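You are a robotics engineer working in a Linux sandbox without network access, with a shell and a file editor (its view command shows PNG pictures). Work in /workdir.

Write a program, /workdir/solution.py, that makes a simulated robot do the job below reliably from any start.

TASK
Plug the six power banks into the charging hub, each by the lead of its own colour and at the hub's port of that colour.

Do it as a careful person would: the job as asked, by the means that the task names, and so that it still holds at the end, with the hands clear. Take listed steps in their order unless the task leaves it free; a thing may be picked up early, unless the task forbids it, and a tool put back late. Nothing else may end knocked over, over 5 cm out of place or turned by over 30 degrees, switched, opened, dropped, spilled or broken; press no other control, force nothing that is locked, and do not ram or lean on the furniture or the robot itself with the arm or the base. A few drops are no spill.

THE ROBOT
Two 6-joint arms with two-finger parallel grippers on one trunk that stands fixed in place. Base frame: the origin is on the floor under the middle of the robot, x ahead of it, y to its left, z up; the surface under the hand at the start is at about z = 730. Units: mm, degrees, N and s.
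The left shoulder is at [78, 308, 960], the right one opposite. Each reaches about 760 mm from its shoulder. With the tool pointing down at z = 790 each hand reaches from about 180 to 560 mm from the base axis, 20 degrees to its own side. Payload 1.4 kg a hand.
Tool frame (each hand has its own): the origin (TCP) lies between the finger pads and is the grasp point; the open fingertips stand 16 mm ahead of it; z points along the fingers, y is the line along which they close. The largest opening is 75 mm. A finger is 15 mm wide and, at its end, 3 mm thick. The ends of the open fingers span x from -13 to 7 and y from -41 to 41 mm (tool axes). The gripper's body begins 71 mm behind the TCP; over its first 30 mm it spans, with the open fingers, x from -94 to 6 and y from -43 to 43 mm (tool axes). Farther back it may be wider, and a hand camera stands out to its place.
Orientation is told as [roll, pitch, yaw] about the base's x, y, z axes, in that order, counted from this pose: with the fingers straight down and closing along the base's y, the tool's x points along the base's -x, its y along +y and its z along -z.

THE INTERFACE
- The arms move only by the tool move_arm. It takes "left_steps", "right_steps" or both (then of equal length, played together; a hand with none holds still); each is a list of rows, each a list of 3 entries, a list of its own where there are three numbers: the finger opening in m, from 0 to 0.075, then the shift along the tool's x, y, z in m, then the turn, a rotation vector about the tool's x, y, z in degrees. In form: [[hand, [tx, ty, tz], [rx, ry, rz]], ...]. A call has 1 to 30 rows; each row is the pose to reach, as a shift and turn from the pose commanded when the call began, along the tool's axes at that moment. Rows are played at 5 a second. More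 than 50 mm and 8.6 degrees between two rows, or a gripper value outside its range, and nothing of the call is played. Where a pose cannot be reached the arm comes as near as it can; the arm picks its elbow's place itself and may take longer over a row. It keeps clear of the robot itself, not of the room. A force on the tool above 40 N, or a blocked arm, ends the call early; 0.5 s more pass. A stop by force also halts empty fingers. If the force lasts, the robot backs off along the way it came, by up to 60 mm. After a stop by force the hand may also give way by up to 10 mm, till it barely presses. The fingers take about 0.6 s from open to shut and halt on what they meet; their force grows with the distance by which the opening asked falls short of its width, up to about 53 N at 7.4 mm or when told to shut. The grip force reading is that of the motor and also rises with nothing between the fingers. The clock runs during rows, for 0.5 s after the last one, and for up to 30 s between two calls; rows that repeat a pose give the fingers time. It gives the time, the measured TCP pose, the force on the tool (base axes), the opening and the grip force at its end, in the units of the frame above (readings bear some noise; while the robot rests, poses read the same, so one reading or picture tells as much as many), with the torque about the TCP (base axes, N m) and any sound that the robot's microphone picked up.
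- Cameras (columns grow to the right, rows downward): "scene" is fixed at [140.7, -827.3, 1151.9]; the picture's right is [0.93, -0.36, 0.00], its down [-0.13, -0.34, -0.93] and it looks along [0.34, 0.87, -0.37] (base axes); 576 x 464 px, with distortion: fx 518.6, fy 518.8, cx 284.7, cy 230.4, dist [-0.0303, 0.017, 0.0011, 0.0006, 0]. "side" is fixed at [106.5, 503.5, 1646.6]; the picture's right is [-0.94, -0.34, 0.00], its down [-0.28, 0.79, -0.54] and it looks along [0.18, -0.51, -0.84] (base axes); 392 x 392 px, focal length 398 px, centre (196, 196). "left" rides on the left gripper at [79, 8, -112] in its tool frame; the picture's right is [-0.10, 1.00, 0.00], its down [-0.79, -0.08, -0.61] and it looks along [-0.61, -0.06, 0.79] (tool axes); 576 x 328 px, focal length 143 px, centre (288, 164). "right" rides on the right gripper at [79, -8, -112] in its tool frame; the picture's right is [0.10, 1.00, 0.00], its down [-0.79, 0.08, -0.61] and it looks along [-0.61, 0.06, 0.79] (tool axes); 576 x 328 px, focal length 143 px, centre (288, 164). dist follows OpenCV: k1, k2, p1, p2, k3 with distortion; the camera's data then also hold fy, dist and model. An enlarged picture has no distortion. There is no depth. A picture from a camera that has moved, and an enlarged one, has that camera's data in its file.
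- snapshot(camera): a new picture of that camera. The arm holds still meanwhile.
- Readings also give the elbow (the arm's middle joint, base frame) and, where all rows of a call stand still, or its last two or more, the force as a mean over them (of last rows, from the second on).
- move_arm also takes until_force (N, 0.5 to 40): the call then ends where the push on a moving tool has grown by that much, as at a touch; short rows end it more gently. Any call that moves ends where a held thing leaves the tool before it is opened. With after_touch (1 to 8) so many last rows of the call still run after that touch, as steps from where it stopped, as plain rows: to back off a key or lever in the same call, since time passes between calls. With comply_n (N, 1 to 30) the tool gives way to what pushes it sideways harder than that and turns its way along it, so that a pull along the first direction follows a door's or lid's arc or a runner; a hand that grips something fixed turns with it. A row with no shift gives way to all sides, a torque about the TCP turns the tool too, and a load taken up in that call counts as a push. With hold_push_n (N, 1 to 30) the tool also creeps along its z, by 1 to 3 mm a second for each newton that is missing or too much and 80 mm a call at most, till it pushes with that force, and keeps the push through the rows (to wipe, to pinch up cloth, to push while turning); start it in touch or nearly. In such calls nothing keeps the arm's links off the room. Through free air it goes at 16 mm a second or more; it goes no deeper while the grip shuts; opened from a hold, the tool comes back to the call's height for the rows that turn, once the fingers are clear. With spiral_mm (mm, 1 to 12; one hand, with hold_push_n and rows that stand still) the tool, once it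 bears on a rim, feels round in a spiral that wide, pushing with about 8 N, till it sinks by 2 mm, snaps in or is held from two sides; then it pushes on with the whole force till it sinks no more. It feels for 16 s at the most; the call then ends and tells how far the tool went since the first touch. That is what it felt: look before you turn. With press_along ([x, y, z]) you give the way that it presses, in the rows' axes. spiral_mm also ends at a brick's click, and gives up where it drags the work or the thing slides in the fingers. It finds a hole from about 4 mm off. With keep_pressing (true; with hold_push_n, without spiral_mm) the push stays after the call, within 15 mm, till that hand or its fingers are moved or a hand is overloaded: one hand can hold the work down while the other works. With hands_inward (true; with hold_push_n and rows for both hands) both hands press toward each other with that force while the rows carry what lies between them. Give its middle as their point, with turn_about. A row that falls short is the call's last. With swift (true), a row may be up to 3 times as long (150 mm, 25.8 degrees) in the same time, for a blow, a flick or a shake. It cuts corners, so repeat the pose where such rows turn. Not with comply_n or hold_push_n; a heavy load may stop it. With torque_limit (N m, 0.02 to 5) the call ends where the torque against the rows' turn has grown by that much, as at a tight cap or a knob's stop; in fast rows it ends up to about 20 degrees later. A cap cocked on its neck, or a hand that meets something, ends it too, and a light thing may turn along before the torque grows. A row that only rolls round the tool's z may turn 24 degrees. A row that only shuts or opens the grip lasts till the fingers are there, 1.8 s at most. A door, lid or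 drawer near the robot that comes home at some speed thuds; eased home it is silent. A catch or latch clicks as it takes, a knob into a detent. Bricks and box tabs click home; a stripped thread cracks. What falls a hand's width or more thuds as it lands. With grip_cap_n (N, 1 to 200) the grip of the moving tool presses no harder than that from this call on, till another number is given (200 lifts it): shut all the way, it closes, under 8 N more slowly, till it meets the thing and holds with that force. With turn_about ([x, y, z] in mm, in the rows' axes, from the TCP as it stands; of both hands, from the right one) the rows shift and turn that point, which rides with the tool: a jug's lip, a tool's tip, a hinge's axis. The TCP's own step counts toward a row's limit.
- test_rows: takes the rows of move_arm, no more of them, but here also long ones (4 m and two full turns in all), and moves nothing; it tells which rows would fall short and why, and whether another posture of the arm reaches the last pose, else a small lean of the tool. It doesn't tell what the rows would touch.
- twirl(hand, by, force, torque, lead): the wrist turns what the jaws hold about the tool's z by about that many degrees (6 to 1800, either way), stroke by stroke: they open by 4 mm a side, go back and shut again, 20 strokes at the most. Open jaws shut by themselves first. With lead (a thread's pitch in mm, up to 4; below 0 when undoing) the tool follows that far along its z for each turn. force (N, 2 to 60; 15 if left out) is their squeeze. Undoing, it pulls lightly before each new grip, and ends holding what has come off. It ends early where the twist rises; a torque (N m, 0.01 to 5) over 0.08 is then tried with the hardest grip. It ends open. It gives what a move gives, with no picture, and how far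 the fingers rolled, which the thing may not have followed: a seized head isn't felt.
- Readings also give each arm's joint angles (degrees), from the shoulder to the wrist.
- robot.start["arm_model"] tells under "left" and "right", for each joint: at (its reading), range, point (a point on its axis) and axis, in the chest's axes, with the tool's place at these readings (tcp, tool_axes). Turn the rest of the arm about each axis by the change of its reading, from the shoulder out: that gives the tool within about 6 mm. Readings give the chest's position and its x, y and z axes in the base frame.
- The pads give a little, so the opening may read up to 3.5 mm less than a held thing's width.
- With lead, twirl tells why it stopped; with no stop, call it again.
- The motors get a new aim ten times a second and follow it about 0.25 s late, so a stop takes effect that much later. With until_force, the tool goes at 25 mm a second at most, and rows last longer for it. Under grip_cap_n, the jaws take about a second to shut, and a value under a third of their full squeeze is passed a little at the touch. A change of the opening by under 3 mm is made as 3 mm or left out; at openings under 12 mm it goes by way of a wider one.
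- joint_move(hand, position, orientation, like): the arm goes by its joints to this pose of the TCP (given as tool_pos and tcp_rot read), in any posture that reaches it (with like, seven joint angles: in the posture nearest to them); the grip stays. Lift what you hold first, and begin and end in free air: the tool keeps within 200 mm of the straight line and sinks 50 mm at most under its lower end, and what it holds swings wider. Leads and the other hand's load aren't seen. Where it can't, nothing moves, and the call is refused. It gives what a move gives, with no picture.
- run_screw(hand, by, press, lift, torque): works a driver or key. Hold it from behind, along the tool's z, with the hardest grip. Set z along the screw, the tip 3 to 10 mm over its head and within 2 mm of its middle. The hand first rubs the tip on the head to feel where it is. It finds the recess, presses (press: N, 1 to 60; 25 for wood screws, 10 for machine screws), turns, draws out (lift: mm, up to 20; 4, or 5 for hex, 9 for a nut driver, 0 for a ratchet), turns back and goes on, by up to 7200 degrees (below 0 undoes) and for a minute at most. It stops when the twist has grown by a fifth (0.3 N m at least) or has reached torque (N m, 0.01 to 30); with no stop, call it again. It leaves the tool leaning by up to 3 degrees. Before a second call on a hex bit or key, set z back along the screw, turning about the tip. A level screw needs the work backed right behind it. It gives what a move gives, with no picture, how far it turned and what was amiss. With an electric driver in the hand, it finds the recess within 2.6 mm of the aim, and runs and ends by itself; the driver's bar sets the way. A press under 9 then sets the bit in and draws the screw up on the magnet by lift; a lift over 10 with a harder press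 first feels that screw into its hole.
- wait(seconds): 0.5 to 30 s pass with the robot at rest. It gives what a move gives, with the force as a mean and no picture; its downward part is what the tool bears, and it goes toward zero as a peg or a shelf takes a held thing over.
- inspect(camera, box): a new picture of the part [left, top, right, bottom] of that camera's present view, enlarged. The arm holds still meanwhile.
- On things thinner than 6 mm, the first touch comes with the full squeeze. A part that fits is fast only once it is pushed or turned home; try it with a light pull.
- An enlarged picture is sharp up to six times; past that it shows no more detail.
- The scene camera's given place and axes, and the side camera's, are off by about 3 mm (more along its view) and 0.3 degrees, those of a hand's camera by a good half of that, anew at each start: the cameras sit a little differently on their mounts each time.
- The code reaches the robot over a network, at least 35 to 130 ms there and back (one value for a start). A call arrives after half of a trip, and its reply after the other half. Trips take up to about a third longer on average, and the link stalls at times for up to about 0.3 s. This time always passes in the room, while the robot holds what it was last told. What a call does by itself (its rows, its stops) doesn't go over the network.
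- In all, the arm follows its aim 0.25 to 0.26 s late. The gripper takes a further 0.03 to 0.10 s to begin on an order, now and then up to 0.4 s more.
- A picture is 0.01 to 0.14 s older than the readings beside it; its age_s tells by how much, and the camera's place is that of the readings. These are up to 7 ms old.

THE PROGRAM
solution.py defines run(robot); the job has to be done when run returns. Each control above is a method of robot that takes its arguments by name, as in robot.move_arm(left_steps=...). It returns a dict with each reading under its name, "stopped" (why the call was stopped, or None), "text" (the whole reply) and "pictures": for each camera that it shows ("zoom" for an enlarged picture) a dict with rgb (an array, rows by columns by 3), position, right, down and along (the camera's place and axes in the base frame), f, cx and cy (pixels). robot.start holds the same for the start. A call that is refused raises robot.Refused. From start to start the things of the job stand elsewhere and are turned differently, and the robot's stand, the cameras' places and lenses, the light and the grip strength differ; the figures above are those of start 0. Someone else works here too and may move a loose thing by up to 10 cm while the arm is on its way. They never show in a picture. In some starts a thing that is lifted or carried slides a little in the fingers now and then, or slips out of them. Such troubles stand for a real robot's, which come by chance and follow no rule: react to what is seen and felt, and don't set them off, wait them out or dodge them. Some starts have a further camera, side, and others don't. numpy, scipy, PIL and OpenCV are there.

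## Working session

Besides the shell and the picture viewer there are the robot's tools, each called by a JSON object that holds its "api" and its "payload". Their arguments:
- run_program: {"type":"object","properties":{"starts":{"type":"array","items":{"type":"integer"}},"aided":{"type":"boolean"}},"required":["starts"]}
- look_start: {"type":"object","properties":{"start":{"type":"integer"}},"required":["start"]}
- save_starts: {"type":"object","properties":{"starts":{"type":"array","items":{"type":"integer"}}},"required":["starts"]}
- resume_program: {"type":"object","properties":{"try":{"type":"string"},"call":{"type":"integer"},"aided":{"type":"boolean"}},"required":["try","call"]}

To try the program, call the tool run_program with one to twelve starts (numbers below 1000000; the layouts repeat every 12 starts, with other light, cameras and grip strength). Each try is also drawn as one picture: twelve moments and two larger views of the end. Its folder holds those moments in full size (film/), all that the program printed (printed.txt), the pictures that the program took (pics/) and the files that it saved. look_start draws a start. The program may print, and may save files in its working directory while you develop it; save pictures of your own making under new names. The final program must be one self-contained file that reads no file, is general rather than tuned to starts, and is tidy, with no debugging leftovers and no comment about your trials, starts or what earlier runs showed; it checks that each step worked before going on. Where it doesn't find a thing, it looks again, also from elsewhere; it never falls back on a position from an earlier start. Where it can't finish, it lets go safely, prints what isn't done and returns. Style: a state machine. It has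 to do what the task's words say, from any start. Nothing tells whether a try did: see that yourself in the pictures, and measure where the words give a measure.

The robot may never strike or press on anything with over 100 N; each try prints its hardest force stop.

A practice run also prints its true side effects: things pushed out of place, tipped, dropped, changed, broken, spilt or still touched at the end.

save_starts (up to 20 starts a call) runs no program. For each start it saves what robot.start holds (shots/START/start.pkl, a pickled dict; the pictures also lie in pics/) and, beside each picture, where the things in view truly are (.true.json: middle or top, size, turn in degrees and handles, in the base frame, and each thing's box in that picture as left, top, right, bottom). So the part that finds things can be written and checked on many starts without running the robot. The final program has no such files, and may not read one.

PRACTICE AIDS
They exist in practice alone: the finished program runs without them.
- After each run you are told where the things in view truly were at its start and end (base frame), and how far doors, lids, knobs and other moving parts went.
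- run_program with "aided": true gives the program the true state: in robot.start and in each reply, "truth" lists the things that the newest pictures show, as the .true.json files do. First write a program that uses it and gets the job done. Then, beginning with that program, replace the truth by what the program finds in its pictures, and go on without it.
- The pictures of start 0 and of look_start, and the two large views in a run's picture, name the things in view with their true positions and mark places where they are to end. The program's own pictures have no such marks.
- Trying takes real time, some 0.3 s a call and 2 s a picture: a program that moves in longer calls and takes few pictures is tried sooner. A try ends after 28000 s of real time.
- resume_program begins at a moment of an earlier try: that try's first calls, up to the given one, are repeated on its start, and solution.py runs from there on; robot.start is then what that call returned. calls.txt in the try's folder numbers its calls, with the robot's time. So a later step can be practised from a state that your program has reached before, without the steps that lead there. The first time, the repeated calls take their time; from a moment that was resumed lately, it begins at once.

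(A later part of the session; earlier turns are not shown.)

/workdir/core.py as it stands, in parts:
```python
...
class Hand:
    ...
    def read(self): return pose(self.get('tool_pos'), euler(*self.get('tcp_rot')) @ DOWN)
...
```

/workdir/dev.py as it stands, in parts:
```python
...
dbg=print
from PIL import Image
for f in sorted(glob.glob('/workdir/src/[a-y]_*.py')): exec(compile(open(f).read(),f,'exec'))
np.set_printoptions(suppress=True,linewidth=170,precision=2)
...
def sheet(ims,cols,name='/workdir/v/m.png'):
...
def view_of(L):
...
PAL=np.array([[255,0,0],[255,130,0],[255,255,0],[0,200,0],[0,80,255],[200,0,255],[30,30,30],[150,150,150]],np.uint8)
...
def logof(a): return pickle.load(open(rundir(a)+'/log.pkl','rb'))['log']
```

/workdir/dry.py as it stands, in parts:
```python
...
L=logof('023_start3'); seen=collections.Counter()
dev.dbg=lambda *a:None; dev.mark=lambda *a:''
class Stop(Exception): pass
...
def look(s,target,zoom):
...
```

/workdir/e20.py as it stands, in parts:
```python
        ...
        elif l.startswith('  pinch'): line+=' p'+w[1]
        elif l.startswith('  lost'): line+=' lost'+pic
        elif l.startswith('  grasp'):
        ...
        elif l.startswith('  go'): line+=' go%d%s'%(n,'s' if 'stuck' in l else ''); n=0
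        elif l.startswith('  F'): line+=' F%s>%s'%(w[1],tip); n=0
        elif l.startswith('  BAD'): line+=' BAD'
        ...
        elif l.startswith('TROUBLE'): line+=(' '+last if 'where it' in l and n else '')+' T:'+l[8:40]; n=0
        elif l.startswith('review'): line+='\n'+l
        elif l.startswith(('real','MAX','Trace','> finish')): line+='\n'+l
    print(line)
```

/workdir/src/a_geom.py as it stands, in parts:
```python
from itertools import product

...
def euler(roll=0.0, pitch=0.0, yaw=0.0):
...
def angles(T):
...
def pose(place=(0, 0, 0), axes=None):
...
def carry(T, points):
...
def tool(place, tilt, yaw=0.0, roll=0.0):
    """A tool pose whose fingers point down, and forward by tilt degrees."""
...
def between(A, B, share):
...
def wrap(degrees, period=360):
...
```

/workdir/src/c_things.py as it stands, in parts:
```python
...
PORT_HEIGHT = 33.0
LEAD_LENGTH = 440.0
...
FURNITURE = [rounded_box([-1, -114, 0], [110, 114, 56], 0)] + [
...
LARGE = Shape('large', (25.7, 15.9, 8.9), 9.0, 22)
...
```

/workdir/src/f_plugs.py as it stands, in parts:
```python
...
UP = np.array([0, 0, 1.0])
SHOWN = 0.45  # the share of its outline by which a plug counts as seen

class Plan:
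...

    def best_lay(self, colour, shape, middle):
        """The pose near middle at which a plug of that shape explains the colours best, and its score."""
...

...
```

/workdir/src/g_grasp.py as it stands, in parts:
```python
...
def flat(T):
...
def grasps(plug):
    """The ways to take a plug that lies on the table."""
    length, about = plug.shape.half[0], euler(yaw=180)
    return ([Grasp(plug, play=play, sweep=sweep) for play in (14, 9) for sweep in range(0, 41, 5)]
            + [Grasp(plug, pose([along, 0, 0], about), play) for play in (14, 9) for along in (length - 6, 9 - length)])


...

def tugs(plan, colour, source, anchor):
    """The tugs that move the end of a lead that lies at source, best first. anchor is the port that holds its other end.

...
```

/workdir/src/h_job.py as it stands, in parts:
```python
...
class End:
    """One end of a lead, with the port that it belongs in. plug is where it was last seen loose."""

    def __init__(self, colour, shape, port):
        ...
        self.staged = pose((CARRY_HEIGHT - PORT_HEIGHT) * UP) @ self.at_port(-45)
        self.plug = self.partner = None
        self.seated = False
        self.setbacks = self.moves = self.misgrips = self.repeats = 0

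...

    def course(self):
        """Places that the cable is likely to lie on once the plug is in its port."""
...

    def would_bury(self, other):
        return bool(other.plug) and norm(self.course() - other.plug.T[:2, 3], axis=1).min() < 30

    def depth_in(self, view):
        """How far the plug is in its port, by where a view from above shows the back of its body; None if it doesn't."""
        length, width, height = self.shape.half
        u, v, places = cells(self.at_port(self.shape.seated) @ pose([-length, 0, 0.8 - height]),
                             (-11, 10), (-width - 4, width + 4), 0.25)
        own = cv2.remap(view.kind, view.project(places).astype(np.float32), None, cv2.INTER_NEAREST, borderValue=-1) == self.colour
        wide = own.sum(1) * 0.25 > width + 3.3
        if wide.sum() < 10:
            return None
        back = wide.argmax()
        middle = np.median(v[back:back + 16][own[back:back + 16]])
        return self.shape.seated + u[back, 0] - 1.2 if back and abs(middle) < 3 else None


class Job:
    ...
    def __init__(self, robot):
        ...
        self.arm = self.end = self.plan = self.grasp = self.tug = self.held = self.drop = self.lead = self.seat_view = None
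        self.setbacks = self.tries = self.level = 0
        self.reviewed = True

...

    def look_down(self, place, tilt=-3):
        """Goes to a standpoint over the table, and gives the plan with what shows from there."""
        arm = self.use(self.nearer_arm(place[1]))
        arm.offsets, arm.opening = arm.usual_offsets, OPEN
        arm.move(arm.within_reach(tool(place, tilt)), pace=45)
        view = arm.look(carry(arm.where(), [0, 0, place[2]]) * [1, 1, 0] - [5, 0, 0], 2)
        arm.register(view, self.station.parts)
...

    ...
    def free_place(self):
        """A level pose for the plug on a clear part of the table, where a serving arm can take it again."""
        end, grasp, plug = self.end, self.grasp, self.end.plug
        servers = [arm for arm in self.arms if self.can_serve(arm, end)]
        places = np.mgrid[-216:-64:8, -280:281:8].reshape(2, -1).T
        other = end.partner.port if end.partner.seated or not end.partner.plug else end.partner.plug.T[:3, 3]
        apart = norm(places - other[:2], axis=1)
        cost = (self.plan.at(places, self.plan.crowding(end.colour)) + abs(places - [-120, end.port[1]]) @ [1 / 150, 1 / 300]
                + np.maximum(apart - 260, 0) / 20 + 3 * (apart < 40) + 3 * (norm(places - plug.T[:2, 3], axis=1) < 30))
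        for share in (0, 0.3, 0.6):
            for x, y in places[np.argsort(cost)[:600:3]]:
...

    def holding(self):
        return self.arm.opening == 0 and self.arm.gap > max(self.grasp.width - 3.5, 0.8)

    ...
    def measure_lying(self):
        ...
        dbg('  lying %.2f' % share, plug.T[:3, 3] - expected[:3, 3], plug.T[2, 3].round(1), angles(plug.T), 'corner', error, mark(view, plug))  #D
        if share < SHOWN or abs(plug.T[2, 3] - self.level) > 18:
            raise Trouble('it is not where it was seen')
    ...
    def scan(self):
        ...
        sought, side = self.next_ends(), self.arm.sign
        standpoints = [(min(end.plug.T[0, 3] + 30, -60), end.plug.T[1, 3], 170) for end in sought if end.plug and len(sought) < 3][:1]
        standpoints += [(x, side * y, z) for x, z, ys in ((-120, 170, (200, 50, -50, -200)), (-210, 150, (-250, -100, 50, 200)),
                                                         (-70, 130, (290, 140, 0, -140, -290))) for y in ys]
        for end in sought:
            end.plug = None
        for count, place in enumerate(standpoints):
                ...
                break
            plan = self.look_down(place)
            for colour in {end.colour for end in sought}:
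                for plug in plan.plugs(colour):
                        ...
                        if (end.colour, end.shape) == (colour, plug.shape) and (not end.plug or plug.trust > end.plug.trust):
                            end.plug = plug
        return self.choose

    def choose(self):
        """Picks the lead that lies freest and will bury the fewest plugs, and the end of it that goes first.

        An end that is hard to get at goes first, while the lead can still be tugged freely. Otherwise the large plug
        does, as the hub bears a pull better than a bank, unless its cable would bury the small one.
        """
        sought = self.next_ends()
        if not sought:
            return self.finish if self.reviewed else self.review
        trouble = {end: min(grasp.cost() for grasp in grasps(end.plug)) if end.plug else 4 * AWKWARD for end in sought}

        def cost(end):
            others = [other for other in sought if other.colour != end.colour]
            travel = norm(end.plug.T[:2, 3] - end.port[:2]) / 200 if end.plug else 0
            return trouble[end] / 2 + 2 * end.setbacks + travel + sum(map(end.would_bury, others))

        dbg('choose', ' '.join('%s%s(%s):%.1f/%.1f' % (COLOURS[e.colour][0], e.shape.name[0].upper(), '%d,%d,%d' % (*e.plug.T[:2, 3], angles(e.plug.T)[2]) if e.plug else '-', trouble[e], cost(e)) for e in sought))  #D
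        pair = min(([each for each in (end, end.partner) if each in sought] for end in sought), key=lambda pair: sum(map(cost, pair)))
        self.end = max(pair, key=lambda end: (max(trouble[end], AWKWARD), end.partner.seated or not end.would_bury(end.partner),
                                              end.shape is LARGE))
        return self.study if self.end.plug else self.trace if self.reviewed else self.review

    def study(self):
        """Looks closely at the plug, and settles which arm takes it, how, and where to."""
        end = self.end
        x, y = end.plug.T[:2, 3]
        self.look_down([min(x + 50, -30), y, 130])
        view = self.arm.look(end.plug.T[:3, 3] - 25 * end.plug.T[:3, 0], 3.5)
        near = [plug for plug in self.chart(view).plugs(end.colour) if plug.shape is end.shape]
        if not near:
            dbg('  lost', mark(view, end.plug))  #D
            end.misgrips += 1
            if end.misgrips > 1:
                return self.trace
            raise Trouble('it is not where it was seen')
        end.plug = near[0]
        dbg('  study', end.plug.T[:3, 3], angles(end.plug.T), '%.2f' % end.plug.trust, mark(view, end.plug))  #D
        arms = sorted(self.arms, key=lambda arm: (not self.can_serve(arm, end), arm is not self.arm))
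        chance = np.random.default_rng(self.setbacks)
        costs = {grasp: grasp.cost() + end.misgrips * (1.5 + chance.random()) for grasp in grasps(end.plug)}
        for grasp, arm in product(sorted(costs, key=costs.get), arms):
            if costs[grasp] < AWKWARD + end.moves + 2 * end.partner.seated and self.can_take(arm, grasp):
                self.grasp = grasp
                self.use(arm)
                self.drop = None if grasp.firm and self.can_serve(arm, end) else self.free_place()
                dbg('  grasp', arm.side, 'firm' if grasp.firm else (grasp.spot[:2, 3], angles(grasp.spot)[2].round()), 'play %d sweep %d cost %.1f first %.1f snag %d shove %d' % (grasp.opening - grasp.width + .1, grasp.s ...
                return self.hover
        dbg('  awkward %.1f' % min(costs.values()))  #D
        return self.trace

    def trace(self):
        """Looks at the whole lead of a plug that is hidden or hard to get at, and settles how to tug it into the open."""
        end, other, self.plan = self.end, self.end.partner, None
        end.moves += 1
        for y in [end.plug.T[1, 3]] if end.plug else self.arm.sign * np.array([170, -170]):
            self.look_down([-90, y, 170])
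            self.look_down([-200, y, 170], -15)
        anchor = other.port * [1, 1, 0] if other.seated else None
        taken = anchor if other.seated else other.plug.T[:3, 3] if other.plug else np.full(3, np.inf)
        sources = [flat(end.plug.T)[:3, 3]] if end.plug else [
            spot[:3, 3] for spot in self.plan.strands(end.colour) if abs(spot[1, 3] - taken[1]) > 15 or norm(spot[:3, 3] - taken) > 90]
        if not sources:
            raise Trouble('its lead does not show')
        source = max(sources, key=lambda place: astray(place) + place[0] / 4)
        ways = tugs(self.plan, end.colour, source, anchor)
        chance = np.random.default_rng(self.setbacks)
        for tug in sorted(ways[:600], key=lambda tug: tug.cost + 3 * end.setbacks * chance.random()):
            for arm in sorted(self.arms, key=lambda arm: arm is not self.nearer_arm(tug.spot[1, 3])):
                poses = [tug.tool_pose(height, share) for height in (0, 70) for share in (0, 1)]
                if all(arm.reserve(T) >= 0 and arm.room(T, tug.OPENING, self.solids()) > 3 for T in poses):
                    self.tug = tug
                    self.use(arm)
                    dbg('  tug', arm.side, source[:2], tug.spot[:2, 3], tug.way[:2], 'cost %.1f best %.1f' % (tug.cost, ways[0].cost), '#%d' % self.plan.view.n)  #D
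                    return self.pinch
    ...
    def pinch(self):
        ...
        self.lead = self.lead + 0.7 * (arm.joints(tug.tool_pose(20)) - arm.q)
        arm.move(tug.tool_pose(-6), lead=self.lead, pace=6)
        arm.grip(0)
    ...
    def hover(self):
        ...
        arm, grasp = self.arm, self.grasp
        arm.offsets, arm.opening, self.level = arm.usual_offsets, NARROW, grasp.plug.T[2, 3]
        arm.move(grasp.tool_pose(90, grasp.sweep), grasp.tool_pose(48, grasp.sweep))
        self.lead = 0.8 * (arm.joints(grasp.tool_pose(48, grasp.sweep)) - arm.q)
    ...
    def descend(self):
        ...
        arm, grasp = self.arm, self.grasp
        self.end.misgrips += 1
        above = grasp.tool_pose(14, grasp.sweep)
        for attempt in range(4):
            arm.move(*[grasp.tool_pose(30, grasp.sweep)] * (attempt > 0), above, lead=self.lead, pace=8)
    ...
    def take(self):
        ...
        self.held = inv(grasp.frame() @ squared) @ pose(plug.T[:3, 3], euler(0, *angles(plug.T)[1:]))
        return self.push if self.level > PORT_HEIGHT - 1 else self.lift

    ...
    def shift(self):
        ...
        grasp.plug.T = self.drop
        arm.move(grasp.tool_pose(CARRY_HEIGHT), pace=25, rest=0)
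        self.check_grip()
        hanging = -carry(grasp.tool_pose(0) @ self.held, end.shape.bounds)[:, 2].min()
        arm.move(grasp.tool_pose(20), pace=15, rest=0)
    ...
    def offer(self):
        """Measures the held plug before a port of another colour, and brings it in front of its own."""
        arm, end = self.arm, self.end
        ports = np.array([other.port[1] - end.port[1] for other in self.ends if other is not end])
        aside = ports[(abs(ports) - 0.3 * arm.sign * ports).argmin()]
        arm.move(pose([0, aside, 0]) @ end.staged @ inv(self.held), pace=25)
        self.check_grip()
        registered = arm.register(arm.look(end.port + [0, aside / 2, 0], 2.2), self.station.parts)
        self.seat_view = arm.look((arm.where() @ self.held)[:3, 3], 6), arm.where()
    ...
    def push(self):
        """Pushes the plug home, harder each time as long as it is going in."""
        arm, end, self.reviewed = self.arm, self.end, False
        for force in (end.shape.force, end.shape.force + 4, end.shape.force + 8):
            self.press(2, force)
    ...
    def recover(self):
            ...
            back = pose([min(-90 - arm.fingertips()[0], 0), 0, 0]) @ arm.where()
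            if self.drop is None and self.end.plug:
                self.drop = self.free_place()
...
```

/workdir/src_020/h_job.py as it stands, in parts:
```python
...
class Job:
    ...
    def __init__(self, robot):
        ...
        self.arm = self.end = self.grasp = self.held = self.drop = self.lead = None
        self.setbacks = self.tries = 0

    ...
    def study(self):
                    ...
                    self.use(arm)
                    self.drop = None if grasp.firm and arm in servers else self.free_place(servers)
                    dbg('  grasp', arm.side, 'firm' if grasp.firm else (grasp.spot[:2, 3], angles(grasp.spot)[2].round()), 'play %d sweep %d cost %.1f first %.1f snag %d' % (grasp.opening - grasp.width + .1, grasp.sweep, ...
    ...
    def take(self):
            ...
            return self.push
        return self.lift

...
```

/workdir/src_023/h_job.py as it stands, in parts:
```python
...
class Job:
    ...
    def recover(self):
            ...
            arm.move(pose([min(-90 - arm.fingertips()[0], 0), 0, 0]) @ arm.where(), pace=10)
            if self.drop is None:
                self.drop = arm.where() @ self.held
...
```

View /workdir/v/m.png

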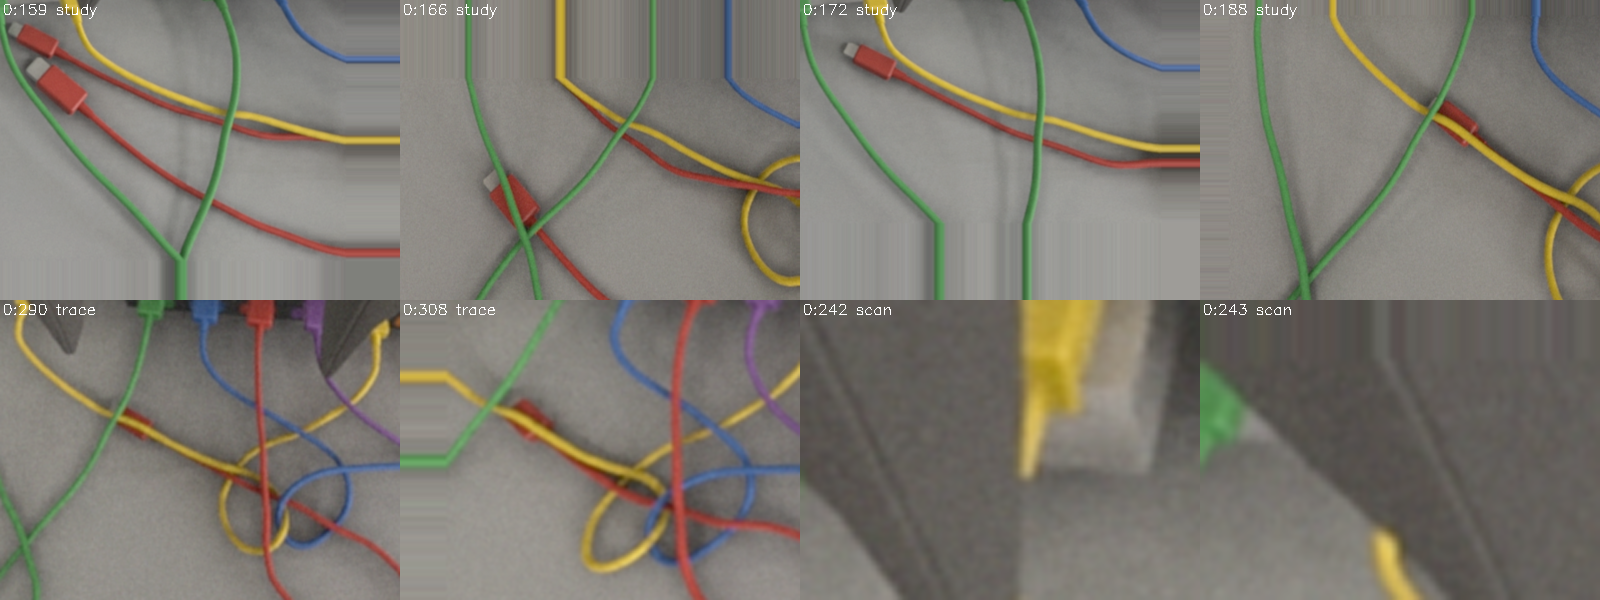

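```bash
cd /workdir && python e22.py 025_start3:145,157:-130,-220:170 025_start3:240,294:-160,-130:170 025_start4:164:-90,-20:130 025_start4:183,191,208:-130,0:170; grep -B1 -A1 "^76[0-9] " runs/025_start3/calls.txt | cut -c1-60 | tr '\n' ';'; grep -A3 "trace green small plug @758" runs/025_start3/out.txt | cut -c1-120
```

```text
759 939.1 s move_arm;760 939.2 s inspect;761 940.6 s move_arm;762 940.8 s inspect;763 943.3 s move_arm;764 943.5 s inspect;765 945.0 s move_arm;766 946.8 s move_arm;767 947.7 s move_arm;768 949.2 s move_arm;769 950.8 s move_arm;770 952.7 s move_arm;> trace green small plug @758 937s
  tug right [-98.9 -65.5] [-271.3 -232.0] [-28.3 -28.3] cost -4.1 best -4.1 #295
   ! 947.7 stopped in row 1 (right hand): the force on the tool passed its limit at 40 N (the readings are from after th
TROUBLE the right arm was stopped: stopped in row 1 (right hand): the force on the tool passed its limit at 40 N (the re
```

View /workdir/v/m.png

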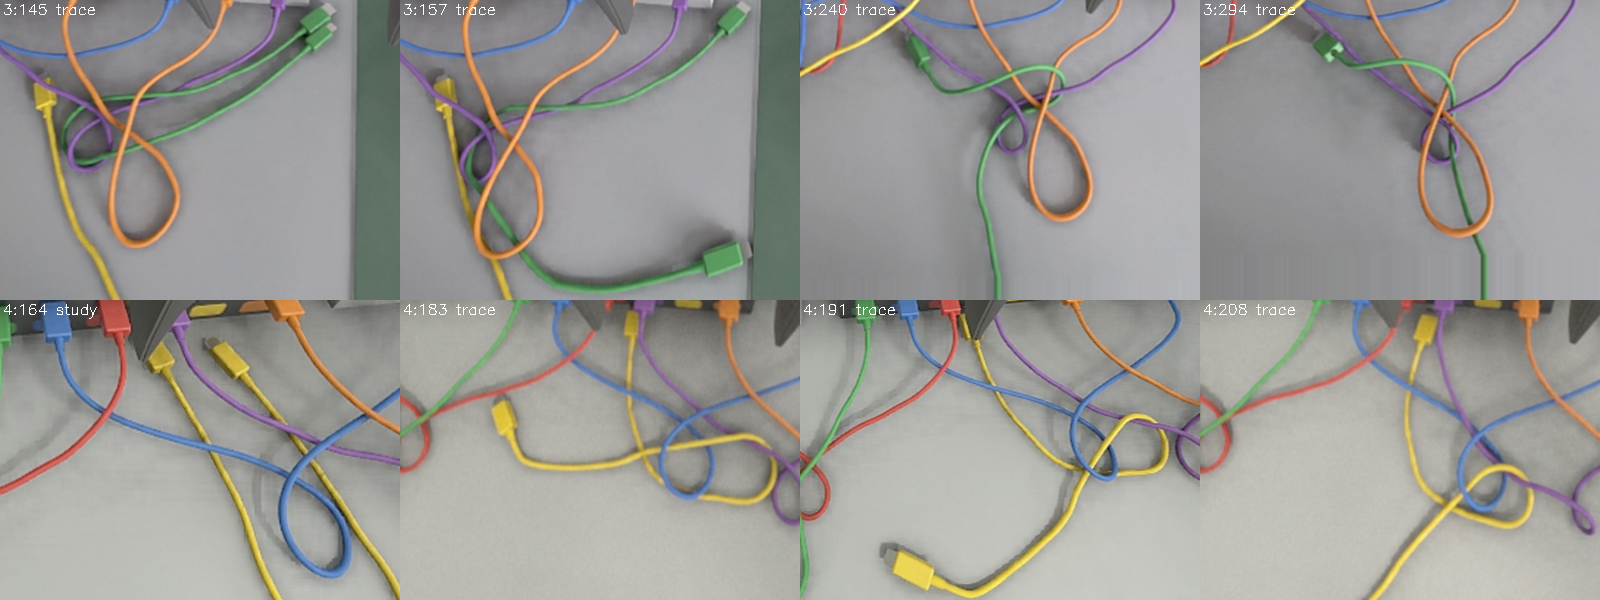

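```bash
cd /workdir
python - <<'E'
def edit(p):
    global s,path
    path='/workdir/src/'+p; s=open(path).read()
def save(): open(path,'w').write(s)
def sub(a,b,new):
    global s
    i=s.index(a); j=s.index(b,i) if b else len(s); s=s[:i]+new+s[j:]
def rep(a,b):
    global s
    assert s.count(a)==1,(a,s.count(a)); s=s.replace(a,b)
edit('f_plugs.py')
rep("    def best_lay(self",'''    def follow(self, colour, start):
        """Follows the cable of that colour from a level pose backward, also under other cables.

        Gives a place for every step of its course, as far as it shows.
        """
        worth = cv2.GaussianBlur((self.kind == colour) - 1.0 * (self.kind == self.BARE), (0, 0), 1) - 0.1
        bends = np.arange(-24, 25, 6)
        paths, headings, scores, peaks = start[None, None, :3, 3], angles(start)[2:] + 180, np.zeros(1), np.zeros(1)
        best = 0, paths[0]
        while len(paths) and paths.shape[1] < LEAD_LENGTH / STEP:
            parents, bend = np.repeat(np.arange(len(paths)), len(bends)), np.tile(bends, len(paths))
            headings = headings[parents] + bend
            places = paths[parents, -1] + STEP * np.stack([np.cos(np.radians(headings)), np.sin(np.radians(headings)), 0 * bend], 1)
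            scores = scores[parents] + self.at(places, worth) - (bend / 26) ** 2
            peaks = np.maximum(peaks[parents], scores)
            order = np.flatnonzero(scores > peaks - 4)
            order = order[np.argsort(-scores[order])]
            cell = (places[order, 0] // 2 * 1000 + places[order, 1] // 2) * 100 + headings[order] % 360 // 12
            keep = order[np.sort(np.unique(cell, return_index=True)[1])[:800]]
            paths = np.concatenate([paths[parents[keep]], places[keep, None]], 1)
            headings, scores, peaks = headings[keep], scores[keep], peaks[keep]
            if len(keep) and scores[0] > best[0]:
                best = scores[0], paths[0]
        return best[1]

    def course(self, colour):
        """The longest stretch of the cable of that colour that can be followed."""
        strands = self.strands(colour)
        return max((np.r_[self.follow(colour, spot @ ABOUT)[:0:-1], self.follow(colour, spot)]
                    for spot in strands[::len(strands) // 8 + 1]),
                   key=lambda line: (self.at(line) == colour).sum(), default=np.zeros((0, 3)))

    def best_lay(self''')
rep("SHOWN = 0.45","ABOUT = pose(axes=euler(yaw=180))\nSTEP = 4.0\nSHOWN = 0.45")
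save()
edit('g_grasp.py')
rep("    length, about = plug.shape.half[0], euler(yaw=180)\n","    length = plug.shape.half[0]\n")
rep("pose([along, 0, 0], about)","pose([along, 0, 0]) @ ABOUT")
sub("def tugs(plan",None,'''def tugs(plan, colour, line, anchor):
    """The tugs that move the plug at the start of a cable's course, best first. anchor is the port that holds its other end.

    No tug takes the fingers across a lead that is plugged in, and none draws its own lead tight.
    """
    crowding = plan.crowding(colour)
    fence = cv2.dilate((plan.plugged & (plan.kind != colour)).astype(np.uint8), np.ones((9, 9)))
    crossings = np.flatnonzero(plan.at(line, fence))
    fence = cv2.dilate(fence, np.ones((11, 11)))
    ways = np.array([euler(yaw=heading) @ [length, 0, 0] for heading in range(0, 360, 15) for length in range(40, 201, 20)])
    found = []
    for i in range(14, len(line) - 2, 2):
        place, along = line[i], line[i - 2] - line[i + 2]
        spot = pose(place, euler(yaw=wrap(np.degrees(np.arctan2(along[1], along[0])), 180)))
        pivot = crossings[crossings < i].max(initial=0)
        goals = place + ways
        reach = norm(goals - line[pivot], axis=1)
        gain = reach - STEP * (i - pivot)
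        landings = (line[np.clip(gain // STEP, 0, pivot).astype(int)]
                    + (goals - line[pivot]) * (np.maximum(gain - STEP * pivot, 0) / np.maximum(reach, 1))[:, None])
        good = (gain > 25) & (goals[:, 0] < -60) & (astray(goals) < 70) & ~plan.at(np.linspace(place, goals, 30), fence).any(0)
        if anchor is not None:
            good &= norm(goals - anchor, axis=1) < max(norm(place - anchor) + 12, LEAD_LENGTH - STEP * i - 50)
        met = clutter(plan, spot, Tug.OPENING, lambda at: (plan.at(at) == colour) & (abs(carry(inv(spot), at)[..., 1]) < 5))
        buckling = 2 * ((crossings > i) & (crossings < i + 25)).any()
        costs = (plan.at(landings, crowding) + astray(landings) / 6 + astray(goals) / 40 + norm(ways, axis=1) / 80
                 - 4 * gain / norm(ways, axis=1) + met + buckling + i / 60 + 5 * (plan.at(place) != colour))
        found += [Tug(spot, way, cost) for way, cost in zip(ways[good], costs[good])]
    return sorted(found, key=lambda tug: tug.cost)
''')
save()
edit('a_geom.py'); rep("from itertools import product","from itertools import permutations, product"); save()
edit('h_job.py')
rep("plug is where it was last seen loose.","plug is how it lies, if that is known; place is where it last did.")
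rep("        self.plug = self.partner = None\n        self.seated = False\n","        self.plug = self.place = self.partner = None\n        self.seated = self.pushed = False\n")
sub("    def course(self):","    def depth_in",'''    def would_bury(self, other):
        """Whether the cable is likely to lie on the other plug once this one is in its port."""
        a, b, t = self.port[1], self.partner.port[1], np.linspace(0, np.pi / 2, 15)
        course = np.stack([-15 - 130 * np.sin(t), a + (b - a) * (1 - np.cos(t)) / 2], 1)
        return norm(course - other.place[:2], axis=1).min() < 30

    def hampers(self, other):
        """How much it hampers the other plug if this one is plugged in first: by its cable, or on its way."""
        if other.place is None:
            return 0
        ys = self.port[1], self.partner.port[1]
        spanned = min(ys) - 20 < other.place[1] < max(ys) + 20
        passed = not self.seated and self.place is not None and (self.place[1] - other.place[1]) * (ys[0] - other.place[1]) < 0
        return 0.5 * self.would_bury(other) + 0.25 * spanned + 0.15 * passed

''')
sub("    def look_down(self","        view = arm.look(carry",'''    def look_down(self, place, tilt=-3):
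        """Goes to a standpoint over the table, and gives the plan with what shows from there."""
        arm = self.use(self.nearer_arm(place[1]))
        arm.offsets, arm.opening = arm.usual_offsets, OPEN
        arm.move(arm.within_reach(tool(place, tilt)), pace=45)
''')
rep("end, grasp, plug = self.end, self.grasp, self.end.plug","end, grasp, plug = self.end, self.grasp, self.grasp.plug")
rep("other = end.partner.port if end.partner.seated or not end.partner.plug else end.partner.plug.T[:3, 3]","other = end.partner.port if end.partner.seated or end.partner.place is None else end.partner.place")
rep("    def holding(self):",'''    def travel(self, goal):
        """Carries the plug to a tool pose, in an arch that keeps its lead off the others."""
        start = self.arm.where()
        rise = pose(np.clip(norm(goal[:2, 3] - start[:2, 3]) / 2 - 20, 0, 90) * UP)
        self.arm.move(*[self.arm.within_reach(rise @ between(start, goal, share)) for share in (0.25, 0.85)], goal, pace=25)
        self.check_grip()

    def holding(self):''')
sub("        standpoints = [(min(end.plug","        for end in sought:\n            end.plug = None",'''        standpoints = [(min(end.place[0] + 30, -60), end.place[1], 170) for end in sought if end.place is not None and len(sought) < 3]
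        standpoints += [(x, side * y, z) for x, z, ys in ((-120, 170, (200, 50, -50, -200)), (-230, 170, (-220, 0, 220)),
                                                         (-40, 130, (290, 140, 20, -100, -290))) for y in ys]
''')
rep("            plan = self.look_down(place)\n","            plan = self.look_down(place, np.interp(place[0], [-230, -120, -60, -40], [-12, -3, -3, 12]))\n")
rep("                            end.plug = plug\n","                            end.plug, end.place = plug, plug.T[:3, 3]\n")
sub("    def choose(self):","    def study",'''    def choose(self):
        """Picks the lead to go on with, so that none ends up under many others, and the end of it that goes first.

        An end that is hard to get at goes first, while the lead can still be tugged freely. Otherwise the large plug
        does, as the hub bears a pull better than a bank, unless its cable would bury the small one.
        """
        sought = self.next_ends()
        if not sought:
            return self.finish if self.reviewed else self.review
        trouble = {end: min(grasp.cost() for grasp in grasps(end.plug)) if end.plug else 4 * AWKWARD for end in sought}
        leads = {end.colour: [each for each in sought if each.colour == end.colour] for end in sought}
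        harm = np.zeros((len(COLOURS), len(COLOURS)))
        for end, other in product(self.ends, sought):
            harm[end.colour, other.colour] += end.colour != other.colour and end.hampers(other)
        done = [colour for colour in range(len(COLOURS)) if colour not in leads]

        def cost(order):
            return (sum(harm[done + list(order[:i]), colour].sum() ** 2 for i, colour in enumerate(order))
                    + sum(min(trouble[end], 10) / 8 + 2 * end.setbacks for end in leads[order[0]]))

        order = min(permutations(leads), key=cost)
        dbg('choose', ''.join(COLOURS[c][0] for c in order), ' '.join('%s%s(%s):%.1f' % (COLOURS[e.colour][0], e.shape.name[0].upper(), '%d,%d,%d' % (*e.plug.T[:2, 3], angles(e.plug.T)[2]) if e.plug else '-', trouble[e]) for e in sought))  #D
        self.end = end = max(leads[order[0]], key=lambda end: (
            max(trouble[end], AWKWARD), not (end.partner in sought and end.partner.plug and end.would_bury(end.partner)), end.shape is LARGE))
        if end.plug:
            return self.study
        return self.scan if len(leads) > 1 else self.review if end.pushed and not self.reviewed else self.trace

''')
rep("        self.look_down([min(x + 50, -30), y, 130])\n","        self.look_down([min(x + 50, -30), y, 130], np.interp(x, [-120, -50], [-3, 12]))\n")
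rep('''            end.misgrips += 1
            if end.misgrips > 1:''','''            end.plug, end.misgrips = None, end.misgrips + 1
            if end.misgrips > 1:''')
rep("        end.plug = near[0]\n","        end.plug, end.place = near[0], near[0].T[:3, 3]\n")
sub("        arms = sorted(self.arms, key=lambda arm: (not self.can_serve","                self.grasp = grasp",'''        servers = [arm for arm in self.arms if self.can_serve(arm, end)]
        chance = np.random.default_rng(self.setbacks)
        costs = {grasp: grasp.cost() + end.misgrips * (1.5 + chance.random()) for grasp in grasps(end.plug)}
        ways = sorted(product(costs, self.arms), key=lambda way: costs[way[0]] + 2 * (way[1] not in servers) + 0.01 * (way[1] is not self.arm))
        for grasp, arm in ways:
            if costs[grasp] < AWKWARD + min(end.moves, 4) + 2 * end.partner.seated and self.can_take(arm, grasp):
''')
rep("None if grasp.firm and self.can_serve(arm, end) else","None if grasp.firm and arm in servers else")
sub("        end, other, self.plan = self.end","        chance = np.random.default_rng(self.setbacks)\n        for tug",'''        end, other, self.plan = self.end, self.end.partner, None
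        end.moves += 1
        for y in [end.place[1]] if end.plug else self.arm.sign * np.array([170, -170, 0]):
            self.look_down([-220, y, 170], -15)
            self.look_down([-90, y, 170])
        line = self.plan.follow(end.colour, flat(end.plug.T)) if end.plug else []
        if len(line) < 20:
            line = self.plan.course(end.colour)
            if len(line) < 20:
                raise Trouble('its lead does not show')
            tips = line[[0, -1]]
            known = other.port if other.seated else other.place if other.plug else None
            wanted = astray(tips) + self.plan.at(tips, self.plan.crowding(end.colour)) if known is None else norm(tips - known, axis=1)
            line = line if wanted[0] > wanted[1] else line[::-1]
        end.place = line[0]
        ways = tugs(self.plan, end.colour, line, other.port * [1, 1, 0] if other.seated else None)
        LOG[self.plan.view.n].update(line=line, plan=self.plan.kind)  #D
''')
rep("dbg('  tug', arm.side, source[:2]","dbg('  tug', arm.side, line[0, :2]")
rep("arm.move(tug.tool_pose(-6), lead","arm.move(tug.tool_pose(-4), lead")
rep("        self.end.misgrips += 1\n        above =","        above =")
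rep("        arm.offsets, arm.opening, self.level = arm.usual_offsets, NARROW, grasp.plug.T[2, 3]\n","        self.end.misgrips += 1\n        arm.offsets, arm.opening = arm.usual_offsets, NARROW\n")
rep("abs(plug.T[2, 3] - self.level) > 18","abs(plug.T[2, 3]) > 22")
rep("self.setbacks = self.tries = self.level = 0","self.setbacks = self.tries = 0")
rep("        return self.push if self.level > PORT_HEIGHT - 1 else self.lift","        return self.lift")
rep("        arm.move(grasp.tool_pose(CARRY_HEIGHT), pace=25, rest=0)\n        self.check_grip()\n        hanging","        self.travel(grasp.tool_pose(CARRY_HEIGHT))\n        hanging")
rep("        end.moves += 1\n        return self.scan","        end.moves, end.place = end.moves + 1, self.drop[:3, 3]\n        return self.scan")
rep("        arm.move(pose([0, aside, 0]) @ end.staged @ inv(self.held), pace=25)\n        self.check_grip()\n","        self.travel(pose([0, aside, 0]) @ end.staged @ inv(self.held))\n")
rep("        arm, end, self.reviewed = self.arm, self.end, False\n","        arm, end = self.arm, self.end\n        end.pushed, self.reviewed = True, False\n")
rep("                return self.hover\n        return self.scan\n",'''                return self.regrip
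        return self.scan

    def regrip(self):
        """Takes hold of a plug that is in its port, but not home."""
        arm, grasp = self.arm, self.grasp
        arm.offsets, arm.opening, self.lead, self.tries = arm.usual_offsets, grasp.opening, np.zeros(6), 0
        arm.move(grasp.tool_pose(70), grasp.tool_pose(35))
        if not arm.register(arm.look(self.end.port, 2.4), self.station.parts, least=40):
            raise Trouble('its port does not show')
        for height in (24, 16, 0):
            arm.move(grasp.tool_pose(height), lead=self.lead, pace=5)
            self.lead = self.lead + 0.7 * (arm.joints(grasp.tool_pose(height)) - arm.q)
        arm.grip(0)
        dbg('  gap', arm.gap, carry(inv(grasp.frame()), arm.fingertips()))  #D
        if not self.holding() or arm.gap > grasp.width + 0.6:
            raise Trouble(f'the fingers shut to {arm.gap:.0f} mm on it')
        self.held = inv(arm.where()) @ grasp.plug.T
        return self.push
''')
rep("if self.drop is None and self.end.plug:","if self.drop is None:")
rep("self.arm.gap > max(self.grasp.width - 3.5, 0.8)","self.arm.gap > self.grasp.width - 3.5")
save()
s=open('/workdir/e20.py').read()
s=s.replace("        elif l.startswith('  lost')","        elif l.startswith('choose') and len(w[1])>1: line+='\\n'+w[1]\n        elif l.startswith('  lost')",1).replace("elif l.startswith('  F')","elif l.startswith('  F ')").replace("elif l.startswith('review'): line+='\\n'+l","elif l.startswith('review'): line+='\\nreview '+' '.join(k+('%.1f'%sorted(map(float,v.split()))[len(v.split())//2] if v.split() else '-') for k,v in re.findall(r'(\\w\\w)\\[(.*?)\\]',l))")
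open('/workdir/e20.py','w').write(s)
s=open('/workdir/dry.py').read().replace("dev.dbg=lambda","dev.LOG=L; dev.dbg=lambda"); open('/workdir/dry.py','w').write(s)
E
cat > e21.py <<'E'
# e21.py RUN:idx[,idx]:colour:x,y,yaw|-:plugged[:anchor_y] ... offline tracing and tug choice
from dev import *
ims=[];C={}
for a in sys.argv[1:]:
    r,ii,c,xy,pl,*an=a.split(':'); c='roygbp'.index(c)
    if r not in C: C={r:logof(r)}
    plan=None
    for i in ii.split(','): plan=Plan(view_of(C[r][int(i)]),FURNITURE,['roygbp'.index(k) for k in pl],plan)
    t=time.time(); an=np.array([0,float(an[0]),0]) if an else None
    if xy=='-':
        line=plan.course(c)
        if an is not None and norm(line[0]-an)<norm(line[-1]-an): line=line[::-1]
    else: x,y,w=map(float,xy.split(',')); line=plan.follow(c,pose([x,y,0],euler(yaw=w)))
    T=tugs(plan,c,line,an)
    im=PAL[plan.kind].copy(); P=lambda p:(int(p[1]-Plan.LOW[1]),int(p[0]-Plan.LOW[0]))
    for s in line: cv2.circle(im,P(s),1,(0,0,0),-1)
    cv2.circle(im,P(line[0]),9,(255,255,255),1)
    if T: cv2.arrowedLine(im,P(T[0].spot[:3,3]),P(T[0].spot[:3,3]+T[0].way),(255,255,255),2)
    print(len(line)*4,len(T),'%.1fs'%(time.time()-t),T and '%.1f'%T[0].cost,end=' | ')
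    k=int(np.clip(P(line.mean(0))[0]-200,0,420)); ims.append(im[30:,k:k+400][::-1,::-1].copy())
sheet(ims,4)
E
python dry.py; python e21.py 025_start0:309,308:r:-:roygbp:18 025_start0:174,173:r:-44,176,54:oygbp 025_start3:146,145:g:-16,-295,-42:robp 025_start3:158,157:g:-13,-308,-36:robp 025_start3:241,240:g:-:roybp 025_start4:184,183:y:-24,-6,0:rogbp 025_start4:192,191:y:-24,-5,1:rogbp 025_start4:209,208:y:-:rogbp
```

```text
{'scan': 15, 'choose': 14, 'study': 13, 'hover': 6, 'T: it is not where it was seen': 3, 'recover': 7, 'descend': 3, 'take': 2, 'lift': 2, 'offer': 1, 'shift': 2, 'trace': 7, 'pinch': 7, 'pull': 7, 'T: its cable slipped out of th': 4}
508 124 1.3s 4.8 | 440 1738 0.1s 5.6 | 440 545 0.2s 6.3 | 440 1375 0.1s -0.7 | 500 2043 0.7s -2.8 | 440 1329 0.1s 0.2 | 440 1914 0.1s -0.9 | 524 3181 1.0s -3.2 | 
```

View /workdir/v/m.png

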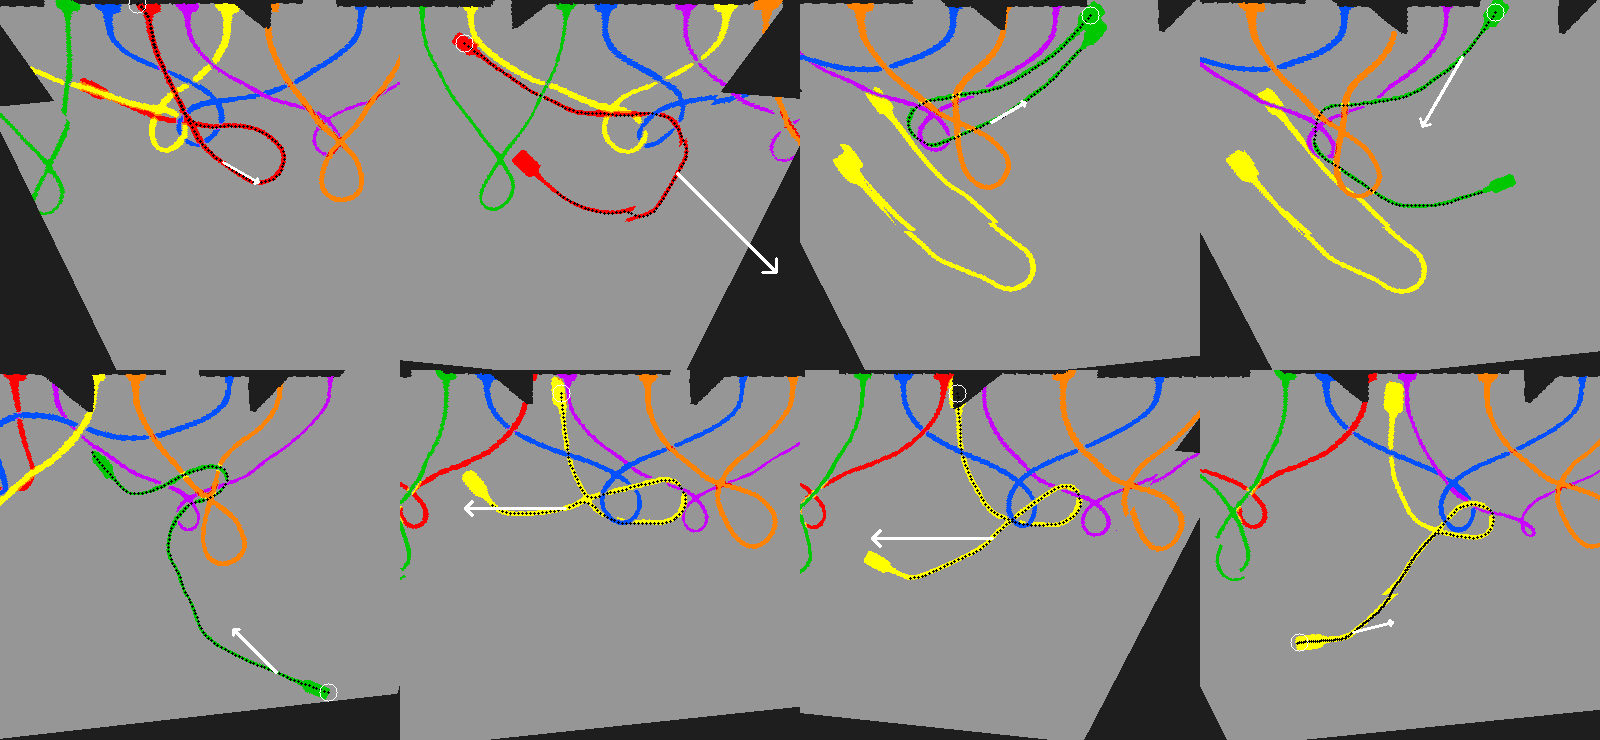

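```bash
cd /workdir && wc -l src/*
```

```text
   86 src/a_geom.py
  184 src/b_vision.py
   70 src/c_things.py
  133 src/d_arm.py
   65 src/e_survey.py
  173 src/f_plugs.py
  123 src/g_grasp.py
  637 src/h_job.py
 1471 total
```

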